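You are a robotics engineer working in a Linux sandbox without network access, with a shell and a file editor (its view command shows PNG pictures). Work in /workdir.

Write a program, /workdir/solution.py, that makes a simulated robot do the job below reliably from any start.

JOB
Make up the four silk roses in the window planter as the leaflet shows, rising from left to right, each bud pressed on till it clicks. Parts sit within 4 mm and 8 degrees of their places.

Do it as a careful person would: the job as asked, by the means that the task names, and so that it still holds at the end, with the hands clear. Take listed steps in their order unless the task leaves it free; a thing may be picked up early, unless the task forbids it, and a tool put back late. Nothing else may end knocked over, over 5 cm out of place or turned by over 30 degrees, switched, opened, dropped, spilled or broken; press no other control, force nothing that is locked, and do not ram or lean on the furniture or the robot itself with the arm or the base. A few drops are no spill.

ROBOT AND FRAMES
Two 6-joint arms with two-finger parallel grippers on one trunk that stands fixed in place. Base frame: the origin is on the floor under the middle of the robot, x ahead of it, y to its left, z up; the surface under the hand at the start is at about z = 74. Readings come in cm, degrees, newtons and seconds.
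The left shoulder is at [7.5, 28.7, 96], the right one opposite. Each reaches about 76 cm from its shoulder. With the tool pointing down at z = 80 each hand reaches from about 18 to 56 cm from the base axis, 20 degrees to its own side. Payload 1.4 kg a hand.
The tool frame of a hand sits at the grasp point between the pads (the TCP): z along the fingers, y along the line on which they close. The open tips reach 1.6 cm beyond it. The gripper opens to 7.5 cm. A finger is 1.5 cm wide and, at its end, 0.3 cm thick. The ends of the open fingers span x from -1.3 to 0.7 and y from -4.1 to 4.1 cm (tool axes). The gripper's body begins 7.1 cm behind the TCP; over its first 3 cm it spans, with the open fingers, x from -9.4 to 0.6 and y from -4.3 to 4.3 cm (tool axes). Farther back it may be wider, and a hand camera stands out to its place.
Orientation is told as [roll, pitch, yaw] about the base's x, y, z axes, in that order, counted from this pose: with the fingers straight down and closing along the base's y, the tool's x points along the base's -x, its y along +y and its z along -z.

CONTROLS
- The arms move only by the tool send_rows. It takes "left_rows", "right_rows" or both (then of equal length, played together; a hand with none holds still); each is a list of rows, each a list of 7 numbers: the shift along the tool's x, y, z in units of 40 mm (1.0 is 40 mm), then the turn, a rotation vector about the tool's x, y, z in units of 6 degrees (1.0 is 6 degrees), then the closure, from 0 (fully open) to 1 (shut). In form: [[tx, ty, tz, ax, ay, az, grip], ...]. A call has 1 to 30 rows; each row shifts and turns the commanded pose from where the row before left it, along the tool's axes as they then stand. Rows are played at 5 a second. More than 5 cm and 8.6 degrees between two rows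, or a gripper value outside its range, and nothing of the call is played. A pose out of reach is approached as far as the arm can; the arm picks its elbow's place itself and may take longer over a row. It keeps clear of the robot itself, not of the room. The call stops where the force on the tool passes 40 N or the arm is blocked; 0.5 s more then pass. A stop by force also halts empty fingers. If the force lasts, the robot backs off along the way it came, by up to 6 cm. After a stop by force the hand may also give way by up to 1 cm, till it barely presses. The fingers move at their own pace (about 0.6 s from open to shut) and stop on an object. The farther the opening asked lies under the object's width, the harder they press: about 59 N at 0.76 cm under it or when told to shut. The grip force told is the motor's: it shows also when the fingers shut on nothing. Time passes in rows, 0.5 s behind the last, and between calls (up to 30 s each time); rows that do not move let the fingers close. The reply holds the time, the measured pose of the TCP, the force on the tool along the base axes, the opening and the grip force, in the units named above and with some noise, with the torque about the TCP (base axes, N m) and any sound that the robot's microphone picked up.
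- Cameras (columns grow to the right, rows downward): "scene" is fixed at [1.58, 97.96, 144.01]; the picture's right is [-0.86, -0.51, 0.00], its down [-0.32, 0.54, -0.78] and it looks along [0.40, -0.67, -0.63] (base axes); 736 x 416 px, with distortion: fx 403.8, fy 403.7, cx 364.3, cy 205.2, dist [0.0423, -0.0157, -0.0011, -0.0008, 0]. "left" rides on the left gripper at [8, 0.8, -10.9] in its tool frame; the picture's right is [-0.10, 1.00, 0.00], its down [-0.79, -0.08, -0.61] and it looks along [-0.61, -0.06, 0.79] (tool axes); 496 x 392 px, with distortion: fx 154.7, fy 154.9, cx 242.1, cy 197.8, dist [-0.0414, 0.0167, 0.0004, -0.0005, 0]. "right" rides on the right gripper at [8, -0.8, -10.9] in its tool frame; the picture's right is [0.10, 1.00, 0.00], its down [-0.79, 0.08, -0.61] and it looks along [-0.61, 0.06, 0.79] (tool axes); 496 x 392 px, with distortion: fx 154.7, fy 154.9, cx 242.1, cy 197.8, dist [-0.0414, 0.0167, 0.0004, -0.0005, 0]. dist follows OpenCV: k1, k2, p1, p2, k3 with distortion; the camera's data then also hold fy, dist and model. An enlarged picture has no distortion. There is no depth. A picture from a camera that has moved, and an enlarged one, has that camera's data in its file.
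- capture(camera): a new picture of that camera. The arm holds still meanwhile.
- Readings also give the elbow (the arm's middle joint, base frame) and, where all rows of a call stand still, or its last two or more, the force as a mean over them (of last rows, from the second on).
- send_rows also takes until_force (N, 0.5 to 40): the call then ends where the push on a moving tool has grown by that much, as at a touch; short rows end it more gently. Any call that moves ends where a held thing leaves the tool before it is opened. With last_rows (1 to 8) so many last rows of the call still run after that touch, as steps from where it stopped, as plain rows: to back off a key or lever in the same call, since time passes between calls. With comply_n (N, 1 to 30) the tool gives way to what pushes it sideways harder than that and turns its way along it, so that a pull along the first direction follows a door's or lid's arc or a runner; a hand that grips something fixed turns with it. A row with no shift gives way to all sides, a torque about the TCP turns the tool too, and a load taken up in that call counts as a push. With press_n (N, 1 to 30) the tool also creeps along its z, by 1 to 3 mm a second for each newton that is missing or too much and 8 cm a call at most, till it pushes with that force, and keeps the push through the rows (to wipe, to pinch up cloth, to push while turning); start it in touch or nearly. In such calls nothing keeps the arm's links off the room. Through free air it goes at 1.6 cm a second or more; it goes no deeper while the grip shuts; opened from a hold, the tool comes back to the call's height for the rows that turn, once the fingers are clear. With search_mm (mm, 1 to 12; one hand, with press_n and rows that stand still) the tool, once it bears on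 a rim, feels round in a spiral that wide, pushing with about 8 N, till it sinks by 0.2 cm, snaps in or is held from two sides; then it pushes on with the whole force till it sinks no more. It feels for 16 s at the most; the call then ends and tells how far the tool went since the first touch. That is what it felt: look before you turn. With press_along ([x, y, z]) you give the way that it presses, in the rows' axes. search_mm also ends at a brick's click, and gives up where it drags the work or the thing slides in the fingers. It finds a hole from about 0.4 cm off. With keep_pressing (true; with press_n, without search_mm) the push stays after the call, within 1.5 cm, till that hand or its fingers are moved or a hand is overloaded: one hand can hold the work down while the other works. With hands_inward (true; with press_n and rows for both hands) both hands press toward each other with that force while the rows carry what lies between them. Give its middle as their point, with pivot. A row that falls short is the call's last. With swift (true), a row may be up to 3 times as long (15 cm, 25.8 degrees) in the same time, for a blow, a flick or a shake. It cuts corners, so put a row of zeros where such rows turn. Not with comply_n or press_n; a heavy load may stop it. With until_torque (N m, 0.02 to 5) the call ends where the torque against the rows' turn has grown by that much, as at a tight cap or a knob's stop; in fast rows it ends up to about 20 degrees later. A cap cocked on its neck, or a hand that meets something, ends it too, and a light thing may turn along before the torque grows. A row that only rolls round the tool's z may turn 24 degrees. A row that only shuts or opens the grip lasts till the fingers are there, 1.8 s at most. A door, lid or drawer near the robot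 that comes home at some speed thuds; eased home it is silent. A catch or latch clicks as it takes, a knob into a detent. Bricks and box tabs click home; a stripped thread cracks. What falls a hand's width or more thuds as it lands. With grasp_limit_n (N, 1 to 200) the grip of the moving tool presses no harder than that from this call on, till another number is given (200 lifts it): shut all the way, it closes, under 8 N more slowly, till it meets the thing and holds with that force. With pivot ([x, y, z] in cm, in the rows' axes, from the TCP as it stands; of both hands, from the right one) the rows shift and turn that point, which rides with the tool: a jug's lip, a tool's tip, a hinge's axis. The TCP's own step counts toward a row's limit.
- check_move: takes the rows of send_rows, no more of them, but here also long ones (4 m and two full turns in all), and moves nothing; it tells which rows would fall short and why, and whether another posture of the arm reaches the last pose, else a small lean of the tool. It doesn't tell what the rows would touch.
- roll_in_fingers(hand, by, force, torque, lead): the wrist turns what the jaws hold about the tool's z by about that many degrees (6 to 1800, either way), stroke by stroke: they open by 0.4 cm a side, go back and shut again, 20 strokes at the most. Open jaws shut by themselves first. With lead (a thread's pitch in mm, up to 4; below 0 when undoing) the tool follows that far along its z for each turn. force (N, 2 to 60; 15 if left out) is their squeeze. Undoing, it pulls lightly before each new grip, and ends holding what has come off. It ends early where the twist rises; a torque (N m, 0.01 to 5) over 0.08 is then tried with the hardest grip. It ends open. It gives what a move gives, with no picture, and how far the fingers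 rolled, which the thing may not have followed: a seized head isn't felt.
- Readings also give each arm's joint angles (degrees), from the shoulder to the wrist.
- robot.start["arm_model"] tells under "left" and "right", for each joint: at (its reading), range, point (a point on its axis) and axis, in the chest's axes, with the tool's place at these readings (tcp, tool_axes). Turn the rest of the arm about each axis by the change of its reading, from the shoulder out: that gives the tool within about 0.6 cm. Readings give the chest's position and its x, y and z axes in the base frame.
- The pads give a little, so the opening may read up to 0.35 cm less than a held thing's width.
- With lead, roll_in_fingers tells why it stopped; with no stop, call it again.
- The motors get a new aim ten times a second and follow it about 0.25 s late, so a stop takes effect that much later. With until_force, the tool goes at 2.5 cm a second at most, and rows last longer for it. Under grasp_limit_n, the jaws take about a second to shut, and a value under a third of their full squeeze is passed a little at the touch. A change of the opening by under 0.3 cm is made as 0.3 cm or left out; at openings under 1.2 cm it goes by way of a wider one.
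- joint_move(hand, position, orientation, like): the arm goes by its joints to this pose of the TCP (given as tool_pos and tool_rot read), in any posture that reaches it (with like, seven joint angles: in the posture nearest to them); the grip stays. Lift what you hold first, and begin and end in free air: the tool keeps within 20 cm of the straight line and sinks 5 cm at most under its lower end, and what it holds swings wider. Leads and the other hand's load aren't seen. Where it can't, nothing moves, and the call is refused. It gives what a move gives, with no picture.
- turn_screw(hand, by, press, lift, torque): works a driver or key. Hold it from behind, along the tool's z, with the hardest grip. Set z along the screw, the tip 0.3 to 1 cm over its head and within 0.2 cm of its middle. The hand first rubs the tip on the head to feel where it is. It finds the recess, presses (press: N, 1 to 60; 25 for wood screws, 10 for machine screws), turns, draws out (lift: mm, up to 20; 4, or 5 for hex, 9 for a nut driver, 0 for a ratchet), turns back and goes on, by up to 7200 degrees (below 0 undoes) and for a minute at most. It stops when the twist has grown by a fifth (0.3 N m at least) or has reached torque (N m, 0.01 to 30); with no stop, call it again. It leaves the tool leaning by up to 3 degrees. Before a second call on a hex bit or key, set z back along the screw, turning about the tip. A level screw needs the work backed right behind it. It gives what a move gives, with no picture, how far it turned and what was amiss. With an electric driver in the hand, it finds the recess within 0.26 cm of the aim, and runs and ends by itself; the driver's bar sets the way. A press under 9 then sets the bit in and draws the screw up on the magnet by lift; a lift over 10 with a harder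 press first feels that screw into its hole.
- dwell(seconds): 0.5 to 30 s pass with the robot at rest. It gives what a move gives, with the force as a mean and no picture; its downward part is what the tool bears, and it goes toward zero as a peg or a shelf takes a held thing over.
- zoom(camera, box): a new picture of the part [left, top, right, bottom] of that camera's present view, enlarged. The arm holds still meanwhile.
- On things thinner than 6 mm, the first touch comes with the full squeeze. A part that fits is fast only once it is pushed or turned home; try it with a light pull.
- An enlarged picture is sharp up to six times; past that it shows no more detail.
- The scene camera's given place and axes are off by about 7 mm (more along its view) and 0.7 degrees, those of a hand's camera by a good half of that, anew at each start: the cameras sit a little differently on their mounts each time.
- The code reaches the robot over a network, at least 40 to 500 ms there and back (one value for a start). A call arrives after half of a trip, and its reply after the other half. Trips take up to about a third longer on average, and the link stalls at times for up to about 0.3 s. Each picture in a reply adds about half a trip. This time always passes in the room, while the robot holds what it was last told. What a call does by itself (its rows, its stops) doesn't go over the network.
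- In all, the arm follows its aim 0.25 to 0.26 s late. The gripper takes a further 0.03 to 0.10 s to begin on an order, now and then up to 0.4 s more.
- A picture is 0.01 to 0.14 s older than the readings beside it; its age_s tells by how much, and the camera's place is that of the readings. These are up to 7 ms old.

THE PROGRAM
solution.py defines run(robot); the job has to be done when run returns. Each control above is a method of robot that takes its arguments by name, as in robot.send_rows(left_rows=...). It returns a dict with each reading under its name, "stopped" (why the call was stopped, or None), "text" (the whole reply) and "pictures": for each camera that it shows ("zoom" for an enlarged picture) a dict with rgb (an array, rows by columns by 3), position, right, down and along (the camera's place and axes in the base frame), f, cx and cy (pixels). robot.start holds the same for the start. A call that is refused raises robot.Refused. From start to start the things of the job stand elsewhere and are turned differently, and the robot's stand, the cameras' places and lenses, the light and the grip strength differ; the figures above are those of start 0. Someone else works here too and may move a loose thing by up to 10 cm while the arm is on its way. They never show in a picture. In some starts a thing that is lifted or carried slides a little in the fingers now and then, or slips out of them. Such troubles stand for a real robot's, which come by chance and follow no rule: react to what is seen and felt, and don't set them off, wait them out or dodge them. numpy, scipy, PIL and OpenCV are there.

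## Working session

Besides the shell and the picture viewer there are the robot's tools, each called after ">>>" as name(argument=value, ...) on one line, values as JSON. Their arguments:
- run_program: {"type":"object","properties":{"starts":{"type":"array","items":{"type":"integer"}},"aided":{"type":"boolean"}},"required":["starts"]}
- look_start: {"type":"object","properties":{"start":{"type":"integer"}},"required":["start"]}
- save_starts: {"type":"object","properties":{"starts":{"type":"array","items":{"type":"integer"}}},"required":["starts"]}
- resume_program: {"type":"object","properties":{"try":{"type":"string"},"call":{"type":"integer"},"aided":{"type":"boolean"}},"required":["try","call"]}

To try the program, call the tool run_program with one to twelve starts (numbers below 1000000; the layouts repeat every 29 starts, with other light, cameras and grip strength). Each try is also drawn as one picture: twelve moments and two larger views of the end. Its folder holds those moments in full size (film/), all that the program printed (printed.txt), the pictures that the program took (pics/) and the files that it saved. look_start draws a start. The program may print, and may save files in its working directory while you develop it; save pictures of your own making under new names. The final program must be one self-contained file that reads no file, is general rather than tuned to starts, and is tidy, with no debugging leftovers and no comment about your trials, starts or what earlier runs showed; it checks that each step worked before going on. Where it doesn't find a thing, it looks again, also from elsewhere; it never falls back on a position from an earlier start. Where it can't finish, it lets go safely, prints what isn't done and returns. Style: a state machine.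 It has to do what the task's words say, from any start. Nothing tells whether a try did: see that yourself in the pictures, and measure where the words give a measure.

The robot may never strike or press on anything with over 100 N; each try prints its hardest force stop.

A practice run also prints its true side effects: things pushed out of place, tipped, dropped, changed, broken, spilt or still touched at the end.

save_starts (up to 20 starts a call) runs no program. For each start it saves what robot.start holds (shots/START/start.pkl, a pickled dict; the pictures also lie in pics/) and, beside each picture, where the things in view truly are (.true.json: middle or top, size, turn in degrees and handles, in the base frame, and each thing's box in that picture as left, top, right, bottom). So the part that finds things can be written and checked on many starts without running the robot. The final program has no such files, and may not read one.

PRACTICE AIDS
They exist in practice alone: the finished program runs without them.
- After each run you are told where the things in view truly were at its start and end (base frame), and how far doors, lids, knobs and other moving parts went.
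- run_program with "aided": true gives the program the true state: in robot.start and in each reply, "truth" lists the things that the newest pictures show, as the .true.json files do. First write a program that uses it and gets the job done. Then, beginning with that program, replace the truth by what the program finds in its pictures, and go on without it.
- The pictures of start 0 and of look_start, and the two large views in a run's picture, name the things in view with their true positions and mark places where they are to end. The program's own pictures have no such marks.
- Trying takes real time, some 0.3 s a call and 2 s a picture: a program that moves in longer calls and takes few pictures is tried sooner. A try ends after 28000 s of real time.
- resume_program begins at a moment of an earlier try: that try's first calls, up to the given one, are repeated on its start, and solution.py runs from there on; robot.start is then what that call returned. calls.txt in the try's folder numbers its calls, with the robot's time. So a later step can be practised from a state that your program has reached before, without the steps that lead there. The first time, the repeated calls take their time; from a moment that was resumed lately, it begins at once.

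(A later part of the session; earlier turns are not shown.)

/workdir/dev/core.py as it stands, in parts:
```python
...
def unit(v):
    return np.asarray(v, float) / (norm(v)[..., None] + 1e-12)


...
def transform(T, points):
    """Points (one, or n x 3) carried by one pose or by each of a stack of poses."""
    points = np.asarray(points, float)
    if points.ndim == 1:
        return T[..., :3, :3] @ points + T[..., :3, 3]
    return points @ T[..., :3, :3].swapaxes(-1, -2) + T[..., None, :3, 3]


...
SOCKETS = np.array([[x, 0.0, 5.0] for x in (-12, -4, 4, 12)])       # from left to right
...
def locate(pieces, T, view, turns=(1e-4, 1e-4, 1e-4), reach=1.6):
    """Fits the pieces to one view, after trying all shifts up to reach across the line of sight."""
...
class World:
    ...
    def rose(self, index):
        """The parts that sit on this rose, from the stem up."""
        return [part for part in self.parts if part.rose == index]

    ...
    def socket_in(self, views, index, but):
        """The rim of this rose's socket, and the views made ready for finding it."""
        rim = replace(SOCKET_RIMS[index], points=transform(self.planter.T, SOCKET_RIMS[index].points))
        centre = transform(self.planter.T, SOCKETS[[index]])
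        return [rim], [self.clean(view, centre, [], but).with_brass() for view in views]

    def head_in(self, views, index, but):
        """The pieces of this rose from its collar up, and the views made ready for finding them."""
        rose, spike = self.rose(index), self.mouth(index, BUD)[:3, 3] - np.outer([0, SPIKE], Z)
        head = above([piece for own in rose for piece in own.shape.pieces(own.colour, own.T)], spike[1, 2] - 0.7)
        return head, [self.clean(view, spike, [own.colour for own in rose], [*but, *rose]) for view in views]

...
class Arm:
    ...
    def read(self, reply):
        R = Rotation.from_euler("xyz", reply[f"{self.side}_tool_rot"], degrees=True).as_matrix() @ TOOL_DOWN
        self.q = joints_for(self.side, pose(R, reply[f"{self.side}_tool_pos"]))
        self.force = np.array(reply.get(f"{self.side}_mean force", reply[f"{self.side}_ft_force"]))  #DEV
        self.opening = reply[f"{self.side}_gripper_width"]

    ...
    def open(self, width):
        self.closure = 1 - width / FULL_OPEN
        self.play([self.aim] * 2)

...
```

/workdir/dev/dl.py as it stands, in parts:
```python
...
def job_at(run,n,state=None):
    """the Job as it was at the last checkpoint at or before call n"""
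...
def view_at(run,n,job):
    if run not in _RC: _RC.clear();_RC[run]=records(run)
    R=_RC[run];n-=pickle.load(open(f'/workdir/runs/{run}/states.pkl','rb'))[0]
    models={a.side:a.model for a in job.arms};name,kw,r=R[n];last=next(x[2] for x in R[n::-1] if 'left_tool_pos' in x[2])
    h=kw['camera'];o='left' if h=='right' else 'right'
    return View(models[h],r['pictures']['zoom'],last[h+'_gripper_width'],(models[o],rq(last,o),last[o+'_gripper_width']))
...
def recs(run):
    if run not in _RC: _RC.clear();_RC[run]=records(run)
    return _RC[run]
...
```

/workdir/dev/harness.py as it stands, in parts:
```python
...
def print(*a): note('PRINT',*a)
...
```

```bash
cd /workdir; cat dev/st_lean.py; cat dev/dl.py; cat dev/harness.py; ls runs/029_start128 | head -20
```

```text
import glob,sys,re,numpy as np
np.set_printoptions(precision=2,suppress=True)
def vecs(l): return [np.array(x.split(),float) for x in re.findall(r'\[([^\]]*)\]',l)]
S={}
for b in sys.argv[1:]:
  for f in sorted(glob.glob(f'/workdir/runs/{b}_*/log.txt')):
    st=None;A=[];C=[]
    for l in open(f):
        if l.startswith('choose'): nm=l.split('[')[0][7:].strip()
        if l.startswith('=='): st=l.split()[1];n=l.split()[3];C=[]
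        if l.startswith(' pair'):
            (A if st=='AIM' else C).append(vecs(l))
        if l.startswith('sits') and len(C)==2 and len(A)>=2 and 'stem' not in nm:
            M=[];y=[];ok=True
            for a,c in zip(A[-2:],C):
                if np.linalg.norm(a[2]-c[2])>7: ok=False
                s=c[2]/np.linalg.norm(c[2]);P=np.eye(3)-np.outer(s,s);M.append(P[:,:2]);y.append(P@(c[1]-a[1]))
            if not ok: continue
            d=np.linalg.lstsq(np.vstack(M),np.concatenate(y),rcond=None)[0]
            S.setdefault(nm if 'bud' in nm else nm.split()[-1],[]).append(np.linalg.norm(d))
            if np.linalg.norm(d)>0.2: print(f[14:-8],n,nm,d)
for k,v in S.items(): print(k,len(v),np.percentile(v,[50,75,90,97,100]))
from core import *
import pickle,sys,time,json,glob
sys.path.insert(0,'..');from mont import mont
np.set_printoptions(precision=2,suppress=True,linewidth=220)
def records(run):
    out=[]
    with open(f'/workdir/runs/{run}/rec.pkl','rb') as f:
        while True:
            try: out.append(pickle.load(f))
            except Exception: return out
def rq(r,h): return joints_for(h,pose(Rotation.from_euler('xyz',r[h+'_tool_rot'],degrees=True).as_matrix()@TOOL_DOWN,r[h+'_tool_pos']))
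def load(run,cal=True,models=None):
    if models is None:
        models={h:ArmModel(h) for h in SHOULDER}
        if cal:
            for h,(e,w,*f) in pickle.load(open(f'/workdir/dev/cal/{"L" if cal==2 else ""}{run}.pkl','rb')).items():
                models[h].set_errors(e);models[h].white=w
                if f: models[h].fingers=f[0]
    V=[]
    for n,(name,kw,r) in enumerate(records(run)):
        if 'left_tool_pos' in r: last=r
        if name=='zoom':
            h=kw['camera'];o='left' if h=='right' else 'right'
            v=View(models[h],r['pictures']['zoom'],last[h+'_gripper_width'],(models[o],rq(last,o),last[o+'_gripper_width']));v.n=n;v.box=kw['box'];V.append(v)
    return models,V
def truth(s):
    seen={}
    for f in sorted(glob.glob(f'/workdir/shots/{s%29}/pics/*.true.json')):
        for t in json.load(open(f))['things']: seen[(t['name'],tuple(t['centre']))]=t
    return [seen[k] for k in sorted(seen)]
def tri(obs):
    A=np.zeros((3,3));b=np.zeros(3)
    for v,p in obs:
        d=v.rays(p);M=np.eye(3)-np.outer(d,d);A+=M;b+=M@v.eye
    x=np.linalg.solve(A,b);return x,np.array([norm(np.cross(x-v.eye,v.rays(p))) for v,p in obs])
def plane_view(v,o,ex,ey,w,h,s=60,grid=True):
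    """warp picture onto plane o+a*ex+b*ey, a in w, b in h (b up)"""
    a,b=np.meshgrid(np.arange(w[0],w[1],1/s),np.arange(h[1],h[0],-1/s))
    px=v.project(o+a[...,None]*ex+b[...,None]*ey).astype(np.float32)
    im=cv2.remap(v.rgb[...,::-1].copy(),px[...,0],px[...,1],cv2.INTER_CUBIC);im=(255*(im/255.)**.7).astype(np.uint8)
    if grid:
        for x in np.arange(np.ceil(w[0]),w[1]):
            im[::3,int(round((x-w[0])*s))]=(255,255,0);cv2.putText(im,f'{x:.0f}',(int((x-w[0])*s)+2,10),0,.35,(0,0,255))
        for y in np.arange(np.floor(h[1]),h[0],-1):
            im[int(round((h[1]-y)*s)),::3]=(255,255,0);cv2.putText(im,f'{y:.0f}',(0,int((h[1]-y)*s)-2),0,.35,(0,0,255))
    return im
def draw(v,pieces,T,c=None,r=None,size=200,col=(0,0,255)):
    P=transform(T,np.concatenate([p.points for p in pieces]))
    c=(P.min(0)+P.max(0))/2 if c is None else c
    r=r or norm(P-c).max()*1.2
    s=size/2/(r*v.f/max(v.depth(c),1));p=v.project(c);up=unit(v.project(c+0.3*Z+0.02*X)-p);R=np.array([[-up[1],up[0]],[-up[0],-up[1]]])*s
    A=np.c_[R,size/2-R@p]
    src=v.rgb[...,::-1].copy();src[v.labels==HIDDEN,0]=np.minimum(src[v.labels==HIDDEN,0],215)+40
    im=cv2.warpAffine(src,A,(size,size),flags=cv2.INTER_CUBIC);im=(255*(im/255.)**.75).astype(np.uint8)
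    pts=outline(v,pieces,T)[0]
    for q in v.project(pts)@A[:,:2].T+A[:,2]:
        x,y=np.rint(q).astype(int)
        if 0<=x<size and 0<=y<size: im[y,x]=col if pieces[0].colour not in(RED,PINK) else (255,255,0)
    return im
def text(im,t,y=10): cv2.putText(im,t,(2,y),0,.38,(255,0,0));return im
def true_pose(t,shape):
    return pose(about(2,t['yaw']*DEG),np.array(t['centre'])-shape.middle)
def aims(run):
    """per send_rows call: (n, side, aim joint rows, q after, reply, kw)"""
    R=records(run);r=R[0][2];T={h:forward(h,rq(r,h)) for h in SHOULDER};out=[]
    for n,(name,kw,r) in enumerate(R):
        if name!='send_rows': continue
        for h in SHOULDER:
            A=[]
            for row in kw.get(h+'_rows',[]):
                row=np.array(row);T[h]=T[h]@pose(rot(row[3:6]*6*DEG),row[:3]*4);A.append(joints_for(h,T[h]))
            if A: out.append((n,h,np.array(A),rq(r,h),r,kw))
    return out
def job_at(run,n,state=None):
    """the Job as it was at the last checkpoint at or before call n"""
    import core
    g=dict(core.__dict__);src=open('/workdir/dev/harness.py').read();exec(src,g)
    f=open(f'/workdir/runs/{run}/states.pkl','rb');hit=None
    while True:
        try: r=pickle.load(f)
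        except EOFError: break
        if r[0]<=n and state in (None,r[1]): hit=r
    return g['_thaw'](hit[2],None)
def views_of(run,job):
    n0=pickle.load(open(f'/workdir/runs/{run}/states.pkl','rb'))[0]
    return {v.n+n0:v for v in load(run,models={a.side:a.model for a in job.arms})[1]}
_RC={}
def view_at(run,n,job):
    if run not in _RC: _RC.clear();_RC[run]=records(run)
    R=_RC[run];n-=pickle.load(open(f'/workdir/runs/{run}/states.pkl','rb'))[0]
    models={a.side:a.model for a in job.arms};name,kw,r=R[n];last=next(x[2] for x in R[n::-1] if 'left_tool_pos' in x[2])
    h=kw['camera'];o='left' if h=='right' else 'right'
    return View(models[h],r['pictures']['zoom'],last[h+'_gripper_width'],(models[o],rq(last,o),last[o+'_gripper_width']))
def threads(run,kinds):
    L=open(f'/workdir/runs/{run}/log.txt').read().split('\n');out=[]
    for i,l in enumerate(L):
        if l.startswith('choose'): kind=l.split('[')[0].split()[-1]
        if l.startswith('== THREAD') and kind in kinds:
            j=i+1;T=[]
            while not L[j].startswith(('==','END')): T.append(L[j]);j+=1
            out.append((int(l.split()[3]),any('caught' in x for x in T)))
    return out
def recs(run):
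    if run not in _RC: _RC.clear();_RC[run]=records(run)
    return _RC[run]
def last_views(run,n,job,k=2):
    R=recs(run);n0=pickle.load(open(f'/workdir/runs/{run}/states.pkl','rb'))[0]
    return [view_at(run,i,job) for i in [i for i in range(max(n-12,n0+1),n+1) if R[i-n0][0]=='zoom'][-k:]]
def loud(d='/tmp/o'):
    import core,os
    exec(open('/workdir/dev/harness.py').read().split('_G={};')[0],core.__dict__);core._G={'log':sys.stdout}
    os.makedirs(d,exist_ok=True);os.chdir(d)
def sheet(files,cols=1,out='/workdir/pics/m.png'):
    I=[cv2.imread(f) for f in files];w=max(i.shape[1] for i in I);I=[np.pad(i,((0,0),(0,w-i.shape[1]),(0,0))) for i in I];I+=[I[0]*0]*(-len(I)%cols)
    cv2.imwrite(out,np.vstack([np.hstack(I[i:i+cols]) for i in range(0,len(I),cols)]))


# ---- dev harness ----
import pickle as _pk, traceback as _tb, time as _time, io as _io, base64 as _b64, re as _re, zlib as _zl
np.set_printoptions(precision=2,suppress=True,linewidth=220)
class Rec:
    def __init__(s,robot,n=0): s.robot=robot;s.start=robot.start;s.Refused=robot.Refused;s.n=n;s.f=open('rec.pkl','wb');s.t=robot.start.get('time',0);_pk.dump(('start',{},robot.start),s.f)
    def __getattr__(s,name):
        def call(**kw):
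            r=getattr(s.robot,name)(**kw);s.n+=1;s.t=r.get('time',s.t)
            if r.get('stopped') or 'out of reach' in r['text']: note('STOP',r['text'][:260])
            if name!='zoom' or KEEP_PICS: _pk.dump((name,kw,r),s.f);s.f.flush()
            if name!='zoom' and _snd(r['text']): note('SOUND',_snd(r['text']))
            return r
        return call
def _snd(t): return ' '.join(l for l in t.splitlines() if _re.search('sound|heard|click|thud|crack',l.lower()))[:150]
def sound(arm): return ''
def _fmt(a):
    if isinstance(a,Fit): return f'<{a.agreement:.2f} '+' '.join(f'{f:.1f}/{s:.1f}' for f,s in zip(a.found,a.sought))+f' d{a.doubt:.2f} #{getattr(a,"pic","")}>'
    return f'{a:.2f}' if isinstance(a,float) else str(a)
def note(*a):
    for x in a:
        if isinstance(x,Fit) and not hasattr(x,'pic'):
            _G['k']=x.pic=_G.get('k',0)+1
            pieces,views=x.used
            if views: cv2.imwrite(f'f{x.pic}.jpg',np.hstack([_draw(v,pieces,x.T,f'{x.pic} {a[0]}') for v in views[:4]]),[cv2.IMWRITE_JPEG_QUALITY,92])
    _G['log'].write(' '.join(map(_fmt,a))+'\n');_G['log'].flush()
def print(*a): note('PRINT',*a)
def _draw(v,pieces,T,title,size=300):
    P=transform(T,np.concatenate([p.points for p in pieces]));c=(P.min(0)+P.max(0))/2;r=norm(P-c).max()*1.1+1
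    s=size/2/(r*v.f/max(v.depth(c),1));p=v.project(c);up=unit(v.project(c+0.3*Z+0.02*X)-p);R=np.array([[-up[1],up[0]],[-up[0],-up[1]]])*s
    A=np.c_[R,size/2-R@p];src=v.rgb[...,::-1].copy();h=v.labels==HIDDEN;src[h,0]=np.minimum(src[h,0],225)+30
    im=cv2.warpAffine(src,A,(size,size),flags=cv2.INTER_CUBIC);im=(255*(im/255.)**.7).astype(np.uint8)
    for q in v.project(outline(v,pieces,T)[0])@A[:,:2].T+A[:,2]:
        x,y=np.rint(q).astype(int)
        if 0<=x<size and 0<=y<size: im[y,x]=(255,255,255) if (x+y)%2 else (0,0,255)
    cv2.putText(im,title,(2,12),0,.45,(255,0,0));return im
_fit=fit_outline
def fit_outline(pieces,T,views,*a,**k):
    f=_fit(pieces,T,views,*a,**k);f.used=pieces,views;return f
_G={};KEEP_PICS=True;RESUME=None;STOP=None
_SH=STEMS+[SPRIG,CALYX,RING,BUD]
_CL={c.__name__:c for c in (Job,Arm,ArmModel,World,Planner,Part,Block)}
def _freeze(job):
    objs=[];ids={}
    class P(_pk.Pickler):
        def persistent_id(s,o):
            if isinstance(o,Rec): return ('robot',0)
            if isinstance(o,Shape): return ('shape',_SH.index(o))
            if isinstance(o,State): return ('state',o.name)
            if type(o).__name__ in _CL:
                if id(o) not in ids: ids[id(o)]=len(objs);objs.append(o)
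                return ('obj',ids[id(o)])
    out=[];objs.append(job);ids[id(job)]=0
    for o in objs:
        b=_io.BytesIO();P(b).dump({k:v for k,v in o.__dict__.items() if k!='dbg'});out.append((type(o).__name__,b.getvalue()))
    return _zl.compress(_pk.dumps(out))
def _thaw(data,robot):
    data=_pk.loads(_zl.decompress(data));objs=[object.__new__(_CL[n]) for n,_ in data]
    class U(_pk.Unpickler):
        def persistent_load(s,p): return {'robot':lambda i:robot,'shape':_SH.__getitem__,'state':State.__getitem__,'obj':objs.__getitem__}[p[0]](p[1])
    for o,(_,b) in zip(objs,data): o.__dict__.update(U(_io.BytesIO(b)).load())
    return objs[0]
class _Stop(Exception): pass
def checkpoint(job):
    r=job.robot;done=sum(p.rose is not None for p in job.world.parts)
    note(f'== {job.state.name} call {r.n} t {r.t:.0f} cpu {_time.process_time():.0f} done {done}')
    _pk.dump((r.n,job.state.name,_freeze(job)),_G['st']);_G['st'].flush()
    if STOP and STOP(job,done): raise _Stop
def run(robot):
    _G['log']=open('log.txt','w');_G['st']=open('states.pkl','wb');job=None
    try:
        if RESUME: job=_thaw(_b64.b64decode(RESUME[1]),Rec(robot,RESUME[0]));patch(job)
        else: job=Job(Rec(robot))
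        job.run()
    except _Stop: note('stopped by harness')
    except Exception: note('CRASH',_tb.format_exc())
    note('END done',sum(p.rose is not None for p in job.world.parts),'t',job.robot.t,'cpu',_time.process_time())
def patch(job): pass
calls.txt
f1.jpg
f10.jpg
f100.jpg
f101.jpg
f102.jpg
f103.jpg
f104.jpg
f105.jpg
f106.jpg
f107.jpg
f108.jpg
f109.jpg
f11.jpg
f110.jpg
f111.jpg
f112.jpg
f113.jpg
f114.jpg
f115.jpg
```

```bash
cd /workdir; grep -n "def locate" -A45 src/25_shapes.py; grep -n "" runs/029_start133/log.txt | grep -n -i "doesn't show on its seat" | head
```

```text
218:def locate(pieces, T, view, turns=(1e-4, 1e-4, 1e-4), reach=1.6):
219-    """Fits the pieces to one view, after trying all shifts up to reach across the line of sight."""
220-    points, normals, owners = outline(view, pieces, T)
221-    if len(points) > 5:
222-        points, normals, owners = (values[::len(values) // 150 + 1] for values in (points, normals, owners))
223-        colours, roughness = np.array([(piece.colour, piece.roughness) for piece in pieces])[owners].T
224-        shifts = lattice([-reach, -reach, 0], [reach, reach, 0], 0.1) @ swing(Z, points.mean(0) - view.eye).T
225-        pixels = view.project(points + shifts[:, None])
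226-        band = normals * ((0.1 + roughness) * view.f / view.depth(points))[:, None]
227-        inner, outer = (view.lookup(view.labels, pixels + side * band, HIDDEN) for side in (-1, 1))
228-        scores = ((inner == colours) & (outer != colours) & (outer != HIDDEN)).mean(1)
229-        T = shifted(T, shifts[(scores - 0.08 * (norm(shifts) / reach) ** 2).argmax()])
230-    return fit_outline(pieces, T, [view], [*turns, 0.15, 0.15, 0.15], slack=0.4)
231-
232-
233-def measure(pieces, T, views, spread):
234-    """The pose of the pieces, as placed in the first view and turned in all; None if a view doesn't show them."""
235-    middle = np.concatenate([piece.points for piece in pieces]).mean(0)
236-    views = [copy.copy(view) for view in views]
237-    for view in views:
238-        fit = locate(pieces, T, view, spread[:3])
239-        note(' see', fit, transform(fit.T - T, middle))  #DEV
240-        if fit.agreement < 0.4:
241-            return None
242-        if view is views[0]:
243-            T = shifted(T, transform(fit.T - T, middle))
244-        else:
245-            view.eye = view.eye - transform(fit.T - T, middle)
246-    fit = fit_outline(pieces, T, views, spread, slack=0.5)
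247-    note(' measure', fit)  #DEV
248-    return fit.T
249-
250-
251-def offset_between(pieces, views, others, other_views):
252-    """How much farther than thought the other pieces lie from the first, or None if that can't be seen.
253-
254-    Both are found in each picture, so that an error in its camera's place drops out.
255-    """
256-    directions, offsets = [], []
257-    middle = np.concatenate([piece.points for piece in others]).mean(0)
258-    for view, other_view in zip(views, other_views):
259-        fits = locate(pieces, np.eye(4), view), locate(others, np.eye(4), other_view)
260-        note(' pair', *fits, fits[0].T[:3, 3], fits[1].T[:3, 3], 'sight', middle - view.eye)  #DEV
261-        if any(fit.agreement < 0.4 for fit in fits):
262-            return None
263-        level = unit(np.cross(middle - view.eye, Z))
1056:1056:PRINT check: the red bud doesn't show on its seat
1063:1063:PRINT check: the red bud doesn't show on its seat
1070:1070:PRINT check: the red bud doesn't show on its seat
```

```bash
cd /workdir; sed -n 1015,1085p runs/029_start133/log.txt | cut -c1-200; sed -n 263,271p src/25_shapes.py; ls runs/029_start128 | grep -v "^f"
```

```text
 pair <0.94 8.0/8.0 d0.14 #533> <0.84 18.8/22.0 d0.14 #534> [-0.17  0.13 -0.19] [-0.19  0.17  0.04] sight [ 18.89  17.02 -10.79]
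 offset [0.02 0.07 0.26] res 0.04
aim off [-0.13  0.13  0.38] 2.81
poise [ 0.07 -0.01 -0.02]
== THREAD call 735 t 1496 cpu 138 done 18
thread -0.70 [ 0.02  0.07 -0.27] [2.1 0.2 1.5]
thread -1.40 [ 0.13 -0.05  0.12] [ 1.9 -0.9  4.2]
== PRESS call 737 t 1502 cpu 138 done 18
press 12 [ 0.09  0.07 -0.17] [-5.1  1.4 -2.5] 3.00
SOUND heard: snap
press 15 [ 0.12 -0.02 -0.23] [ 1.2 -0.1 -0.7] 3.00
== STRAIGHTEN call 739 t 1512 cpu 138 done 18
twist <0.92 12.9/13.6 d0.13 #535> 8.17 [ 0.  0.  0.  0.  0.  0.  0.  0.  1. 19. 18.  9.  1.  0.  0.  0.  0.  0.]
 plumb 2 <0.78 4.6/5.5 d0.14 #536> <0.49 10.7/21.3 d0.14 #537> -0.11 [-0.62 -0.78  0.  ]
 plumb 1 <0.40 2.5/5.8 d0.15 #538> <0.82 21.6/25.8 d0.11 #539> 0.06 [ 0.25 -0.97  0.  ]
 plumb 3 <0.67 2.5/3.3 d0.15 #540> <0.87 23.7/26.7 d0.13 #541> 0.05 [-0.89 -0.46  0.  ]
 plumb 2 <0.50 0.8/1.2 d0.15 #542> <0.71 21.0/29.0 d0.14 #543> 0.09 [ 0.67 -0.74  0.  ]
 plumb 1 <0.86 3.8/3.9 d0.15 #544> <0.85 26.7/31.1 d0.14 #545> -0.02 [ 0.79 -0.61  0.  ]
 plumb 3 <0.00 0.0/0.0 d0.15 #546> <0.85 30.1/34.9 d0.12 #547> -0.09 [ 0.43 -0.9   0.  ]
lean 2 [ 0.06 -0.07  0.  ] [0.1]
twist <0.90 11.4/12.2 d0.15 #548> 0.36 [ 0.  0.  0.  0.  0.  0.  0.  0.  9. 15. 16.  1.  0.  0.  0.  0.  0.  0.]
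 plumb 2 <0.79 4.5/5.2 d0.14 #549> <0.83 18.0/21.2 d0.13 #550> -0.14 [-0.73 -0.68  0.  ]
 plumb 1 <0.59 2.5/3.6 d0.15 #551> <0.91 21.9/23.6 d0.10 #552> 0.05 [ 0.13 -0.99  0.  ]
 plumb 3 <0.70 1.8/2.1 d0.15 #553> <0.85 19.0/21.9 d0.14 #554> 0.03 [-0.92 -0.38  0.  ]
 plumb 2 <0.52 0.7/0.9 d0.15 #555> <0.85 25.3/29.1 d0.14 #556> 0.04 [ 0.67 -0.74  0.  ]
 plumb 1 <0.83 3.9/4.2 d0.15 #557> <0.84 27.7/32.5 d0.14 #558> -0.01 [ 0.79 -0.61  0.  ]
 plumb 3 <0.00 0.0/0.0 d0.15 #559> <0.86 30.3/34.7 d0.12 #560> -0.09 [ 0.43 -0.9   0.  ]
lean 2 [0.15 0.08 0.  ] [-0.17  0.04]
twist <0.90 11.4/12.2 d0.15 #561> 0.22 [ 0.  0.  0.  0.  0.  0.  0.  0.  4. 15. 10.  0.  0.  0.  0.  0.  0.  0.]
 plumb 2 <0.86 4.7/5.0 d0.14 #562> <0.85 18.6/21.4 d0.13 #563> -0.14 [-0.73 -0.68  0.  ]
 plumb 1 <0.57 2.5/3.8 d0.15 #564> <0.89 21.6/23.8 d0.11 #565> 0.05 [ 0.14 -0.99  0.  ]
 plumb 3 <0.71 2.0/2.3 d0.15 #566> <0.85 19.1/21.9 d0.14 #567> 0.05 [-0.92 -0.38  0.  ]
 plumb 2 <0.53 0.8/0.9 d0.15 #568> <0.85 24.9/28.8 d0.14 #569> 0.10 [ 0.67 -0.74  0.  ]
 plumb 1 <0.83 3.9/4.2 d0.15 #570> <0.85 27.3/31.8 d0.14 #571> -0.00 [ 0.79 -0.61  0.  ]
 plumb 3 <0.00 0.0/0.0 d0.15 #572> <0.86 30.2/34.5 d0.12 #573> -0.09 [ 0.43 -0.9   0.  ]
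lean 2 [0.2  0.05 0.  ] [-0.19  0.1 ]
== RELEASE call 754 t 1522 cpu 142 done 18
== CHECK call 757 t 1526 cpu 142 done 18
 pair <0.00 0.0/0.0 d0.15 #574> <0.78 17.7/22.2 d0.12 #575> [0. 0. 0.] [-0.01 -0.04  0.15] sight [  6.45  -6.96 -21.33]
 see <0.38 4.3/10.8 d0.15 #576> [-1.35 -0.27 -0.38]
sits None None
PRINT check: the red bud doesn't show on its seat
== RECOVER call 759 t 1526 cpu 142 done 18
== CHECK call 761 t 1528 cpu 142 done 18
viewpoint right 7.37 [-22.8  -13.5    6.14]
 pair <0.00 0.0/0.0 d0.15 #577> <0.78 17.8/22.2 d0.12 #578> [0. 0. 0.] [ 0.01 -0.03  0.15] sight [  6.41  -6.95 -21.37]
 see <0.39 4.4/10.8 d0.15 #579> [-1.32 -0.28 -0.37]
sits None None
PRINT check: the red bud doesn't show on its seat
== RECOVER call 764 t 1530 cpu 143 done 18
== CHECK call 766 t 1532 cpu 143 done 18
viewpoint right 9.38 [-13.38 -20.1   10.86]
 pair <0.00 0.0/0.0 d0.15 #580> <0.81 17.8/21.4 d0.12 #581> [0. 0. 0.] [ 0.01 -0.    0.15] sight [  6.34  -6.95 -21.53]
 see <0.38 4.4/10.9 d0.15 #582> [-1.32 -0.23 -0.36]
sits None None
PRINT check: the red bud doesn't show on its seat
== RECOVER call 769 t 1537 cpu 143 done 18
== CHECK call 771 t 1539 cpu 143 done 18
viewpoint right 10.80 [-26.83 -16.09  21.33]
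 pair <0.00 0.0/0.0 d0.15 #583> <0.80 17.9/21.9 d0.12 #584> [0. 0. 0.] [ 0.   -0.01  0.15] sight [  6.34  -6.95 -21.59]
 see <0.38 4.4/10.9 d0.15 #585> [-1.33 -0.25 -0.36]
sits None None
== CHOOSE call 774 t 1543 cpu 143 done 19
choose violet bud [ 22.86 -16.96  75.42] tilt 88.48 right 12.39
== PICK call 774 t 1543 cpu 149 done 19
planter there <0.78 4.5/5.3 d0.15 #586>
confirm <0.94 11.9/12.1 d0.13 #587> [-0.13 -0.15  0.11]
poise [-0.01  0.    0.1 ]
confirm <0.95 11.9/12.1 d0.12 #588> [-0.04  0.    0.11]
confirm <0.95 11.9/12.0 d0.11 #589> [-0.05  0.05  0.05]
at grasp [ 0.02 -0.06  0.19]
        level = unit(np.cross(middle - view.eye, Z))
        for direction in (level, 0.35 * np.cross(level, unit(middle - view.eye))):
            directions.append(direction)
            offsets.append(direction @ (fits[1].T - fits[0].T)[:3, 3])
    offset = np.linalg.lstsq(directions, offsets, rcond=None)[0]
    note(' offset', offset, 'res', norm(directions @ offset - offsets))  #DEV
    return offset if norm(directions @ offset - offsets) < 0.15 else None


calls.txt
log.txt
pics
printed.txt
rec.pkl
solution.py
states.pkl
```

```bash
cd /workdir; python fm.py 029_start133 4 574 575 576 565; sed -n 1,137p src/20_view.py | grep -n "def \|class " ; python - <<'E'
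import sys;sys.path.insert(0,'dev')
import os;os.chdir('dev')
from dl import *
R=recs('029_start133')
ims=[R[n][2]['pictures']['zoom']['rgb'][...,::-1] for n in (758,759) if R[n][0]=='zoom']
m=cv2.imread('/workdir/pics/m.png');print(m.shape,[i.shape for i in ims])
im=np.hstack([cv2.resize(i,(600,474)) for i in ims])
cv2.imwrite('/workdir/pics/m2.png',np.vstack([m,im]))
E
```

```text
18:def finger_pieces(opening, sections):
27:def gripper_pieces(opening):
33:def camera_pose(picture):
38:class View:
41:    def __init__(self, model, picture, opening, other_hand):
50:    def shades(self):
56:    def refresh(self):
57:        """Works out the camera's pose and each pixel's colour class from the arm's present model."""
70:    def hide(self, pieces, spare=()):
77:    def without(self, pieces, spare=()):
83:    def with_brass(self):
89:    def without_moss(self, piece):
99:    def thickened(self, colour, pixels):
106:    def project(self, points):
111:    def depth(self, points):
114:    def contains(self, pixels, margin=0):
118:    def lookup(self, image, pixels, outside):
123:    def label_at(self, points):
126:    def silhouette(self, pieces):
(300, 1200, 3) [(388, 496, 3), (388, 496, 3)]
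```

View /workdir/pics/m2.png

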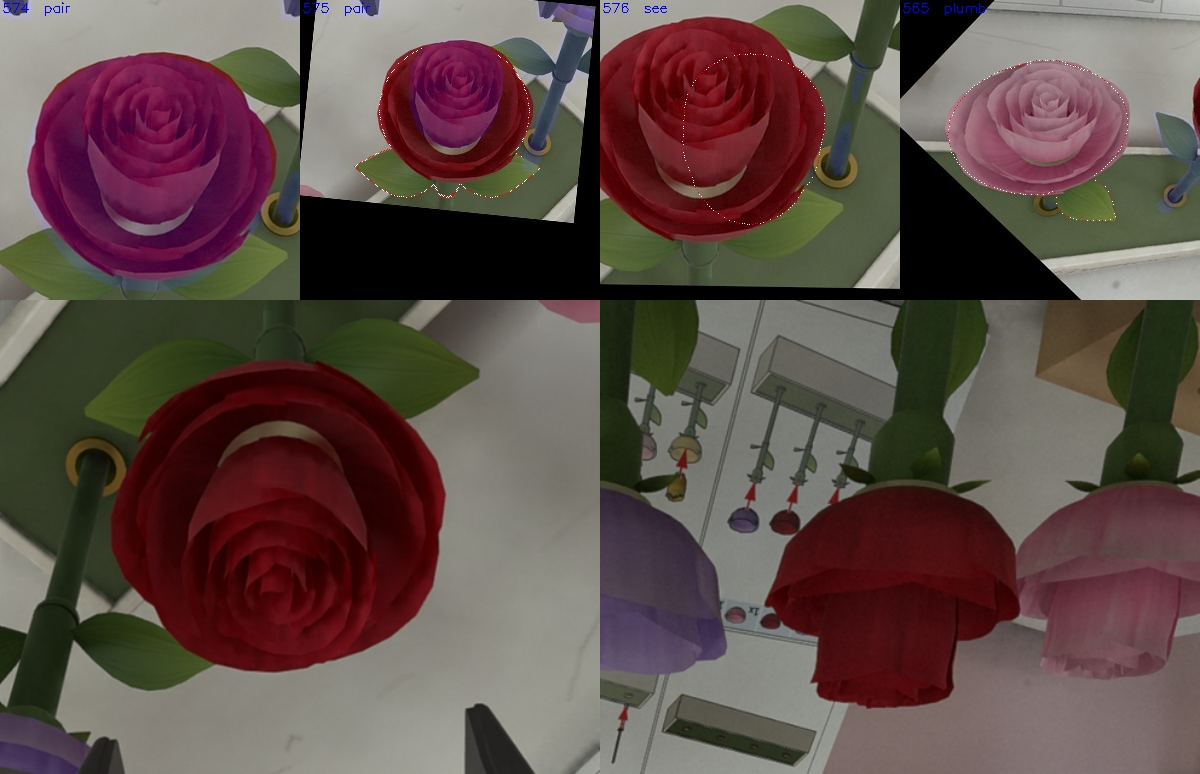

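```bash
cd /workdir; sed -n 1,105p src/20_view.py
```

```text
# ---------------------------------------------------------------------------------------------
# Pictures
# ---------------------------------------------------------------------------------------------

FULL_OPEN = 7.5
# Sections through a finger: tool z, its x from and to, its thickness. First all that it fills,
# then its tip as the hand's camera sees it.
FINGER_SECTIONS = [(1.6, -0.55, 0.58, 0.33), (-0.8, -2.7, 0.58, 1.1), (-2.9, -5.0, 0.58, 2.5),
                   (-4.6, -9.3, 0.58, 4.0), (-7.0, -9.3, 0.58, 4.0)]
TIP_SECTIONS = [(1.6, -0.47, 0.55, 0.27), (-0.85, -2.48, 0.55, 0.76), (-2.9, -5.0, 0.55, 1.54)]
PLAIN, GREEN, YELLOW, PINK, RED, VIOLET, WOOD, PALE, DARK, HIDDEN = range(10)
# Hue from and to (degrees), saturation from and to, once the table has been made grey.
COLOUR_RANGES = {WOOD: (18, 40, 0.24, 0.62), PALE: (50, 76, 0.14, 0.42), YELLOW: (39, 58, 0.42, 1.01),
                 GREEN: (72, 160, 0.2, 1.01), PINK: (-50, -11, 0.22, 1.01), RED: (-11, 10, 0.5, 1.01),
                 VIOLET: (-130, -60, 0.17, 1.01)}


def finger_pieces(opening, sections):
    pieces = []
    for sign in (-1, 1):
        cuts = [[(x, sign * (opening / 2 + y), z) for x in (x0, x1) for y in (0, thick)]
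                for z, x0, x1, thick in sections]
        pieces += [np.array(a + b) for a, b in zip(cuts, cuts[1:])]
    return pieces


def gripper_pieces(opening):
    """The fingers and the gripper's body as convex pieces in the tool frame."""
    return [corners([-9.4, -5.0, -9.0], [0.6, 5.0, -6.3]), corners([-7.4, -3.0, -15.0], [-1.4, 3.0, -9.0]),
            *finger_pieces(opening, FINGER_SECTIONS)]


def camera_pose(picture):
    u, _, v = np.linalg.svd(np.array([picture["right"], picture["down"], picture["along"]]).T)
    return pose(u @ v, picture["position"])


class View:
    """An enlarged picture from a hand's camera; other_hand is the other arm's model, joints and opening."""

    def __init__(self, model, picture, opening, other_hand):
        self.model, self.opening, self.other_hand = model, opening, other_hand
        self.rgb = np.ascontiguousarray(picture["rgb"], np.uint8)
        self.f, self.centre = picture["f"], np.array([picture["cx"], picture["cy"]])
        self.K = np.array([[self.f, 0, self.centre[0]], [0, self.f, self.centre[1]], [0, 0, 1]])
        self.size = np.array(self.rgb.shape[1::-1])
        self.q = joints_for(model.side, camera_pose(picture) @ inverse(CAMERA_MOUNT[model.side]))
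        self.refresh()

    def shades(self):
        """Each pixel's hue, saturation and value."""
        balanced = cv2.GaussianBlur(self.rgb.astype(np.float32), (0, 0), 0.8) / self.model.white.astype(np.float32)
        hue, saturation, value = cv2.split(cv2.cvtColor(balanced, cv2.COLOR_RGB2HSV))
        return np.where(hue < 180, hue, hue - 360), saturation, value

    def refresh(self):
        """Works out the camera's pose and each pixel's colour class from the arm's present model."""
        self.T = self.model.camera(self.q)
        self.eye, self.tool = self.T[:3, 3], self.model.tool(self.q)
        hue, saturation, value = self.shades()
        self.labels = np.zeros(hue.shape, np.uint8)
        for colour, (h0, h1, s0, s1) in COLOUR_RANGES.items():
            self.labels[(hue >= h0) & (hue < h1) & (saturation >= s0) & (saturation < s1)] = colour
        self.labels[(hue >= 26) & (hue < 40) & (saturation >= 0.62)] = YELLOW
        self.labels[saturation * value < 6] = PLAIN
        model, q, opening = self.other_hand
        hands = ((self.tool, self.opening), (model.tool(q), opening))
        self.hide([transform(T, piece) for T, width in hands for piece in gripper_pieces(width)])

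    def hide(self, pieces, spare=()):
        margin = 2 * int(self.f / 250) + 3
        covered = cv2.dilate(self.silhouette(pieces), np.ones((margin, margin))) > 0
        if spare:
            covered &= cv2.dilate(np.isin(self.labels, spare).astype(np.uint8), np.ones((15, 15))) == 0
        self.labels = np.where(covered, HIDDEN, self.labels)

    def without(self, pieces, spare=()):
        """A copy in which nothing counts that lies before or behind the convex pieces, but the spared colours."""
        view = copy.copy(self)
        view.hide(pieces, spare)
        return view

    def with_brass(self):
        """A copy in which all shades of brass count as yellow."""
        view = copy.copy(self)
        view.labels = np.where(self.labels == WOOD, YELLOW, self.labels)
        return view

    def without_moss(self, piece):
        """A copy in which the planter's dull green top, this piece, counts as plain, and shadows on it not at all."""
        view, green = copy.copy(self), (self.labels == GREEN) & (self.silhouette([piece]) > 0)
        _, saturation, value = self.shades() if green.any() else np.zeros(3)
        if (dull := green & (saturation < 0.4)).any():
            moss = green & (saturation < min(np.median(saturation[dull]), 0.34) + 0.08)
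            view.labels = np.where(moss, PLAIN, view.labels)
            view.labels[green & (value < 0.65 * np.median(value[dull]))] = HIDDEN
        return view

    def thickened(self, colour, pixels):
        """A copy in which the colour reaches so many pixels farther."""
        view = copy.copy(self)
        near = cv2.distanceTransform((self.labels != colour).astype(np.uint8), cv2.DIST_L2, 3) < pixels + 0.4
        view.labels = np.where(near, colour, self.labels)
        return view
```

```bash
cd /workdir; cat > dev/t_lean2.py <<'E'
from dl import *
import core
core.note=lambda *a:None
out=[]
for run in sys.argv[1:]:
    L=open(f'/workdir/runs/{run}/log.txt').read().split('\n')
    R=recs(run)
    for i,l in enumerate(L):
        if l.startswith('choose'): kind=l.split('[')[0].split()[-1]
        if l.startswith('== CHECK') and kind=='bud':
            n=int(l.split()[3]);nx=next(x for x in L[i+1:] if x.startswith(('==','END')));m=int(nx.split()[3])
            if m-n<4 or any(R[k][0]!='zoom' for k in range(m-3,m+1)): continue
            job=job_at(run,m);w=job.world;r=job.rose;job.part.rose=None
            for v in (view_at(run,m-1,job),view_at(run,m,job)):
                row=[]
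                for k in range(4):
                    s=w.socket_in([v],k,w.rose(k)[:2]),w.head_in([v],k,[])
                    f=[locate(p,np.eye(4),vs[0]) for p,vs in s];a=unit(np.cross(transform(w.planter.T,SOCKETS[k])-v.eye,Z))
                    row.append([a@x.T[:3,3] if x.agreement>0.5 else np.nan for x in f]+[*a[:2]]+[x.found[0] for x in f])
                out.append((run,n,r,v.model.side==job.arm.side,np.array(row)))
                print(run,n,r,'own' if out[-1][3] else 'oth',out[-1][4][:,0],out[-1][4][:,1],out[-1][4][r,2:4],flush=True)
pickle.dump(out,open(f'/tmp/lean_{sys.argv[1]}.pkl','wb'))
E
cd dev; (python t_lean2.py 029_start{128,129,130,131,132,133} > /tmp/a.txt &  python t_lean2.py 029_start{134,135,136,137,138,139} > /tmp/b.txt; wait); cat /tmp/a.txt /tmp/b.txt | cut -c10-
```

```text
128 692 1 own [-0.15 -0.12 -0.13 -0.13] [-0.1  -0.08 -0.04 -0.06] [-0.6 -0.8]
128 692 1 oth [-0.42 -0.37 -0.32   nan] [-0.44 -0.4  -0.33 -0.29] [ 0.66 -0.75]
128 746 2 own [-0.17 -0.15 -0.14   nan] [-0.15 -0.14 -0.06   nan] [-0.52 -0.85]
128 746 2 oth [nan nan nan nan] [-0.44 -0.34 -0.31 -0.27] [ 0.66 -0.75]
128 792 3 own [  nan -0.   -0.   -0.01] [  nan -0.01  0.04  0.  ] [-0.46 -0.89]
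128 792 3 oth [-0.29 -0.33 -0.28   nan] [-0.38 -0.31 -0.29 -0.32] [ 0.65 -0.76]
128 846 3 own [  nan   nan   nan -0.05] [  nan  0.05  0.09 -0.12] [-0.47 -0.88]
128 846 3 oth [nan nan nan nan] [-0.42 -0.34 -0.3   0.  ] [ 0.76 -0.65]
129 969 1 oth [-0.16 -0.12 -0.11 -0.14] [-0.11 -0.11 -0.07 -0.09] [-0.6 -0.8]
129 969 1 own [nan nan nan nan] [-0.22 -0.22 -0.2    nan] [ 0.57 -0.82]
129 1028 2 own [-0.27 -0.22 -0.2  -0.2 ] [-0.2  -0.2  -0.15 -0.16] [-0.59 -0.81]
129 1028 2 oth [nan nan nan nan] [-0.34 -0.27 -0.27 -0.22] [ 0.57 -0.82]
129 1068 3 own [-0.04 -0.03 -0.04 -0.04] [-0.    0.03 -0.02 -0.05] [-0.24 -0.97]
129 1068 3 oth [-0.29   nan   nan   nan] [-0.29 -0.24 -0.26 -0.31] [ 0.68 -0.74]
129 1112 3 own [ nan  nan 0.04 0.02] [ nan 0.1  0.08 0.03] [-0.29 -0.96]
129 1112 3 oth [-0.23 -0.25 -0.28   nan] [-0.23 -0.22 -0.28 -0.28] [ 0.8 -0.6]
130 845 2 own [-0. nan nan nan] [-0.12 -0.01  0.07   nan] [-0.2  -0.98]
130 845 2 oth [nan nan nan nan] [0.04 0.1  0.1  0.11] [0.89 0.45]
130 882 3 own [0.03 0.03 0.03 0.02] [0.05 0.1  0.09 0.12] [-0.63 -0.77]
130 882 3 oth [nan nan nan nan] [-0.12 -0.08 -0.05 -0.07] [0.91 0.42]
130 918 0 own [-0.05 -0.04 -0.05 -0.09] [ nan 0.03 0.   0.01] [ 0.57 -0.82]
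130 918 0 oth [nan nan nan nan] [-0.16 -0.12 -0.06 -0.09] [ 1.   -0.05]
130 964 0 own [nan nan nan nan] [0.03 0.18 0.15  nan] [ 0.34 -0.94]
130 964 0 oth [-0.06  0.04   nan   nan] [-0.02  0.01  0.05 -0.01] [1.   0.07]
131 656 1 own [-0.21 -0.13 -0.08 -0.11] [-0.16 -0.09 -0.08   nan] [-0.65 -0.76]
131 656 1 oth [nan nan nan nan] [-0.24 -0.29 -0.22   nan] [ 0.97 -0.25]
131 693 2 own [  nan -0.06 -0.     nan] [-0.01 -0.05 -0.     nan] [-0.47 -0.88]
131 693 2 oth [nan nan nan nan] [-0.29 -0.25 -0.19 -0.1 ] [ 0.53 -0.85]
131 733 3 own [  nan -0.1  -0.09 -0.09] [  nan -0.09 -0.03 -0.08] [-0.81 -0.59]
131 733 3 oth [-0.32 -0.33   nan   nan] [-0.31 -0.32 -0.23 -0.17] [ 0.49 -0.87]
131 769 3 own [  nan   nan  0.03 -0.01] [ nan 0.03 0.07 0.  ] [-0.41 -0.91]
131 769 3 oth [-0.24   nan   nan   nan] [-0.09 -0.19 -0.16 -0.14] [ 0.81 -0.59]
132 642 1 own [-0.11 -0.1  -0.07   nan] [-0.04 -0.14 -0.14   nan] [-0.25 -0.97]
132 642 1 oth [nan nan nan nan] [-0.21 -0.26 -0.25   nan] [ 0.96 -0.27]
132 685 2 oth [-0.11 -0.11 -0.11 -0.13] [-0.03 -0.13 -0.14 -0.18] [-0.69 -0.73]
132 685 2 own [-0.45 -0.4  -0.36 -0.3 ] [-0.37 -0.37 -0.34 -0.33] [ 0.56 -0.83]
132 774 3 own [nan nan nan nan] [  nan -0.02  0.1  -0.02] [-0.82 -0.57]
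132 774 3 oth [  nan -0.27   nan   nan] [-0.14 -0.21 -0.54 -0.37] [ 0.52 -0.86]
132 814 3 own [  nan  0.02  0.01 -0.  ] [ nan 0.13 0.06 0.01] [-0.2  -0.98]
132 814 3 oth [-0.34 -0.3    nan   nan] [-0.24 -0.24 -0.21 -0.2 ] [ 0.71 -0.7 ]
133 666 1 own [0.07 0.08 0.09 0.07] [0.08 0.08 0.08 0.11] [-0.75 -0.66]
133 666 1 oth [-0.29   nan   nan   nan] [-0.23 -0.17 -0.11 -0.  ] [ 0.55 -0.83]
133 713 2 own [  nan -0.    0.02   nan] [0.01 0.06 0.02  nan] [-0.38 -0.93]
133 713 2 oth [-0.32 -0.26 -0.2    nan] [-0.3  -0.14 -0.21 -0.1 ] [ 0.64 -0.77]
133 869 3 own [  nan   nan   nan -0.09] [  nan   nan  0.02 -0.04] [-0.64 -0.77]
133 869 3 oth [-0.33 -0.25 -0.21 -0.14] [-0.3  -0.27 -0.17 -0.13] [ 0.7  -0.72]
134 801 1 oth [-0.12 -0.11 -0.12   nan] [-0.08 -0.07 -0.15   nan] [-0.54 -0.84]
134 801 1 own [-0.34 -0.32 -0.27   nan] [-0.43 -0.33 -0.34 -0.25] [ 0.65 -0.76]
134 861 2 own [-0.14 -0.15 -0.16   nan] [-0.09 -0.17 -0.2    nan] [-0.64 -0.77]
134 861 2 oth [-0.38   nan   nan   nan] [-0.32 -0.38 -0.36 -0.28] [ 0.47 -0.88]
134 895 3 own [  nan   nan -0.12 -0.15] [ 0.1  -0.08 -0.15 -0.16] [-0.79 -0.61]
134 895 3 oth [-0.25 -0.27   nan   nan] [-0.2  -0.26 -0.28 -0.27] [ 0.55 -0.83]
134 953 3 own [  nan   nan   nan -0.16] [  nan  0.13 -0.05 -0.26] [-0.62 -0.78]
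134 953 3 oth [-0.28   nan   nan   nan] [-0.29 -0.33 -0.3  -0.24] [ 0.4  -0.92]
135 644 1 own [-0.16 -0.08 -0.04   nan] [-0.1  -0.09 -0.08   nan] [-0.3  -0.95]
135 644 1 oth [nan nan nan nan] [-0.13 -0.16 -0.04   nan] [ 1.   -0.07]
135 682 2 own [  nan  0.03  0.   -0.02] [-0.02  0.03 -0.02 -0.05] [-0.9  -0.44]
135 682 2 oth [-0.21 -0.13   nan   nan] [-0.1  -0.06  0.    0.02] [ 0.31 -0.95]
135 715 3 own [  nan -0.06 -0.06 -0.07] [-0.03 -0.05 -0.07 -0.07] [-0.63 -0.78]
135 715 3 oth [-0.2  -0.15   nan   nan] [-0.05 -0.13 -0.1  -0.09] [ 0.54 -0.84]
135 750 3 own [  nan   nan   nan -0.05] [  nan  0.05  0.02 -0.06] [-0.39 -0.92]
135 750 3 oth [nan nan nan nan] [0.1  0.01 0.05 0.01] [ 0.84 -0.54]
136 729 1 oth [-0.   -0.03 -0.04 -0.03] [ 0.04 -0.02 -0.04 -0.04] [-0.65 -0.76]
136 729 1 own [nan nan nan nan] [-0.18 -0.2  -0.21 -0.29] [ 0.72 -0.69]
136 787 2 own [  nan -0.04 -0.08   nan] [ 0.06  0.   -0.05   nan] [-0.12 -0.99]
136 787 2 oth [-0.17 -0.17   nan   nan] [-0.12 -0.12 -0.19 -0.18] [ 0.78 -0.63]
136 855 3 own [ nan 0.08 0.07 0.06] [  nan  0.15 -0.07  0.04] [-0.44 -0.9 ]
136 855 3 oth [nan nan nan nan] [-0.13 -0.12 -0.13 -0.17] [ 0.62 -0.79]
136 902 3 own [ nan  nan 0.05 0.04] [ nan 0.17 0.12 0.02] [-0.25 -0.97]
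136 902 3 oth [-0.04 -0.06 -0.11 -0.15] [-0.02 -0.02 -0.11 -0.13] [ 0.8 -0.6]
137 664 1 oth [-0.12 -0.18 -0.14 -0.05] [-0.03 -0.25 -0.24 -0.19] [-0.83 -0.55]
137 664 1 own [nan nan nan nan] [0.22 0.25 0.13 0.05] [ 0.44 -0.9 ]
137 715 2 own [  nan -0.03 -0.1  -0.07] [ 0.27 -0.03 -0.21 -0.21] [-0.75 -0.67]
137 715 2 oth [0.07 0.02  nan  nan] [ 0.21  0.14  0.03 -0.01] [ 0.57 -0.82]
137 750 3 oth [  nan   nan -0.01  0.03] [  nan  0.22 -0.07 -0.11] [-0.89 -0.46]
137 750 3 own [0.27 0.18  nan  nan] [0.42 0.31 0.21 0.11] [ 0.47 -0.88]
137 786 3 oth [ nan  nan  nan 0.22] [ nan  nan 0.17 0.12] [-0.78 -0.63]
137 786 3 own [0.39 0.22 0.12 0.06] [0.48 0.38 0.28 0.19] [ 0.73 -0.68]
138 804 1 oth [-0.14 -0.13 -0.12 -0.12] [-0.12 -0.11 -0.11 -0.09] [-0.71 -0.7 ]
138 804 1 own [0.02  nan  nan  nan] [ 0.1   0.   -0.21   nan] [ 0.92 -0.39]
138 874 2 own [-0.03 -0.05 -0.06   nan] [ 0.05 -0.09 -0.09   nan] [-0.57 -0.82]
138 874 2 oth [nan nan nan nan] [-0.15 -0.22 -0.21 -0.15] [ 0.62 -0.78]
138 909 2 own [  nan   nan -0.1  -0.07] [  nan -0.09 -0.33 -0.05] [-0.76 -0.65]
138 909 2 oth [-0.05 -0.07   nan   nan] [-0.09 -0.1  -0.09 -0.08] [ 0.66 -0.75]
138 925 3 oth [  nan   nan -0.13 -0.12] [  nan -0.1  -0.11 -0.09] [-0.9  -0.43]
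138 925 3 own [-0.03 -0.1    nan   nan] [-0.08 -0.08 -0.07 -0.07] [ 0.41 -0.91]
138 1020 3 own [  nan   nan   nan -0.17] [  nan  0.06 -0.1  -0.33] [-0.55 -0.83]
138 1020 3 oth [-0.07   nan   nan   nan] [-0.05 -0.12 -0.11  0.15] [ 0.84 -0.54]
139 637 1 own [-0.08 -0.11 -0.13 -0.16] [-0.05 -0.14 -0.16 -0.19] [-0.61 -0.79]
139 637 1 oth [nan nan nan nan] [-0.27 -0.31   nan   nan] [ 0.47 -0.88]
139 684 2 own [0.07 0.04 0.01  nan] [ 0.1   0.01 -0.01   nan] [-0.54 -0.84]
139 684 2 oth [-0.25 -0.22   nan   nan] [-0.23 -0.24 -0.17 -0.19] [ 0.36 -0.93]
139 719 3 own [  nan   nan -0.19 -0.2 ] [ 0.11 -0.13 -0.21 -0.26] [-0.81 -0.59]
139 719 3 oth [-0.21   nan   nan   nan] [-0.22 -0.25 -0.21 -0.31] [ 0.58 -0.81]
139 754 3 own [  nan   nan   nan -0.24] [  nan  0.05 -0.1  -0.25] [-0.58 -0.82]
139 754 3 oth [nan nan nan nan] [-0.23 -0.23 -0.16 -0.19] [ 0.69 -0.73]
```

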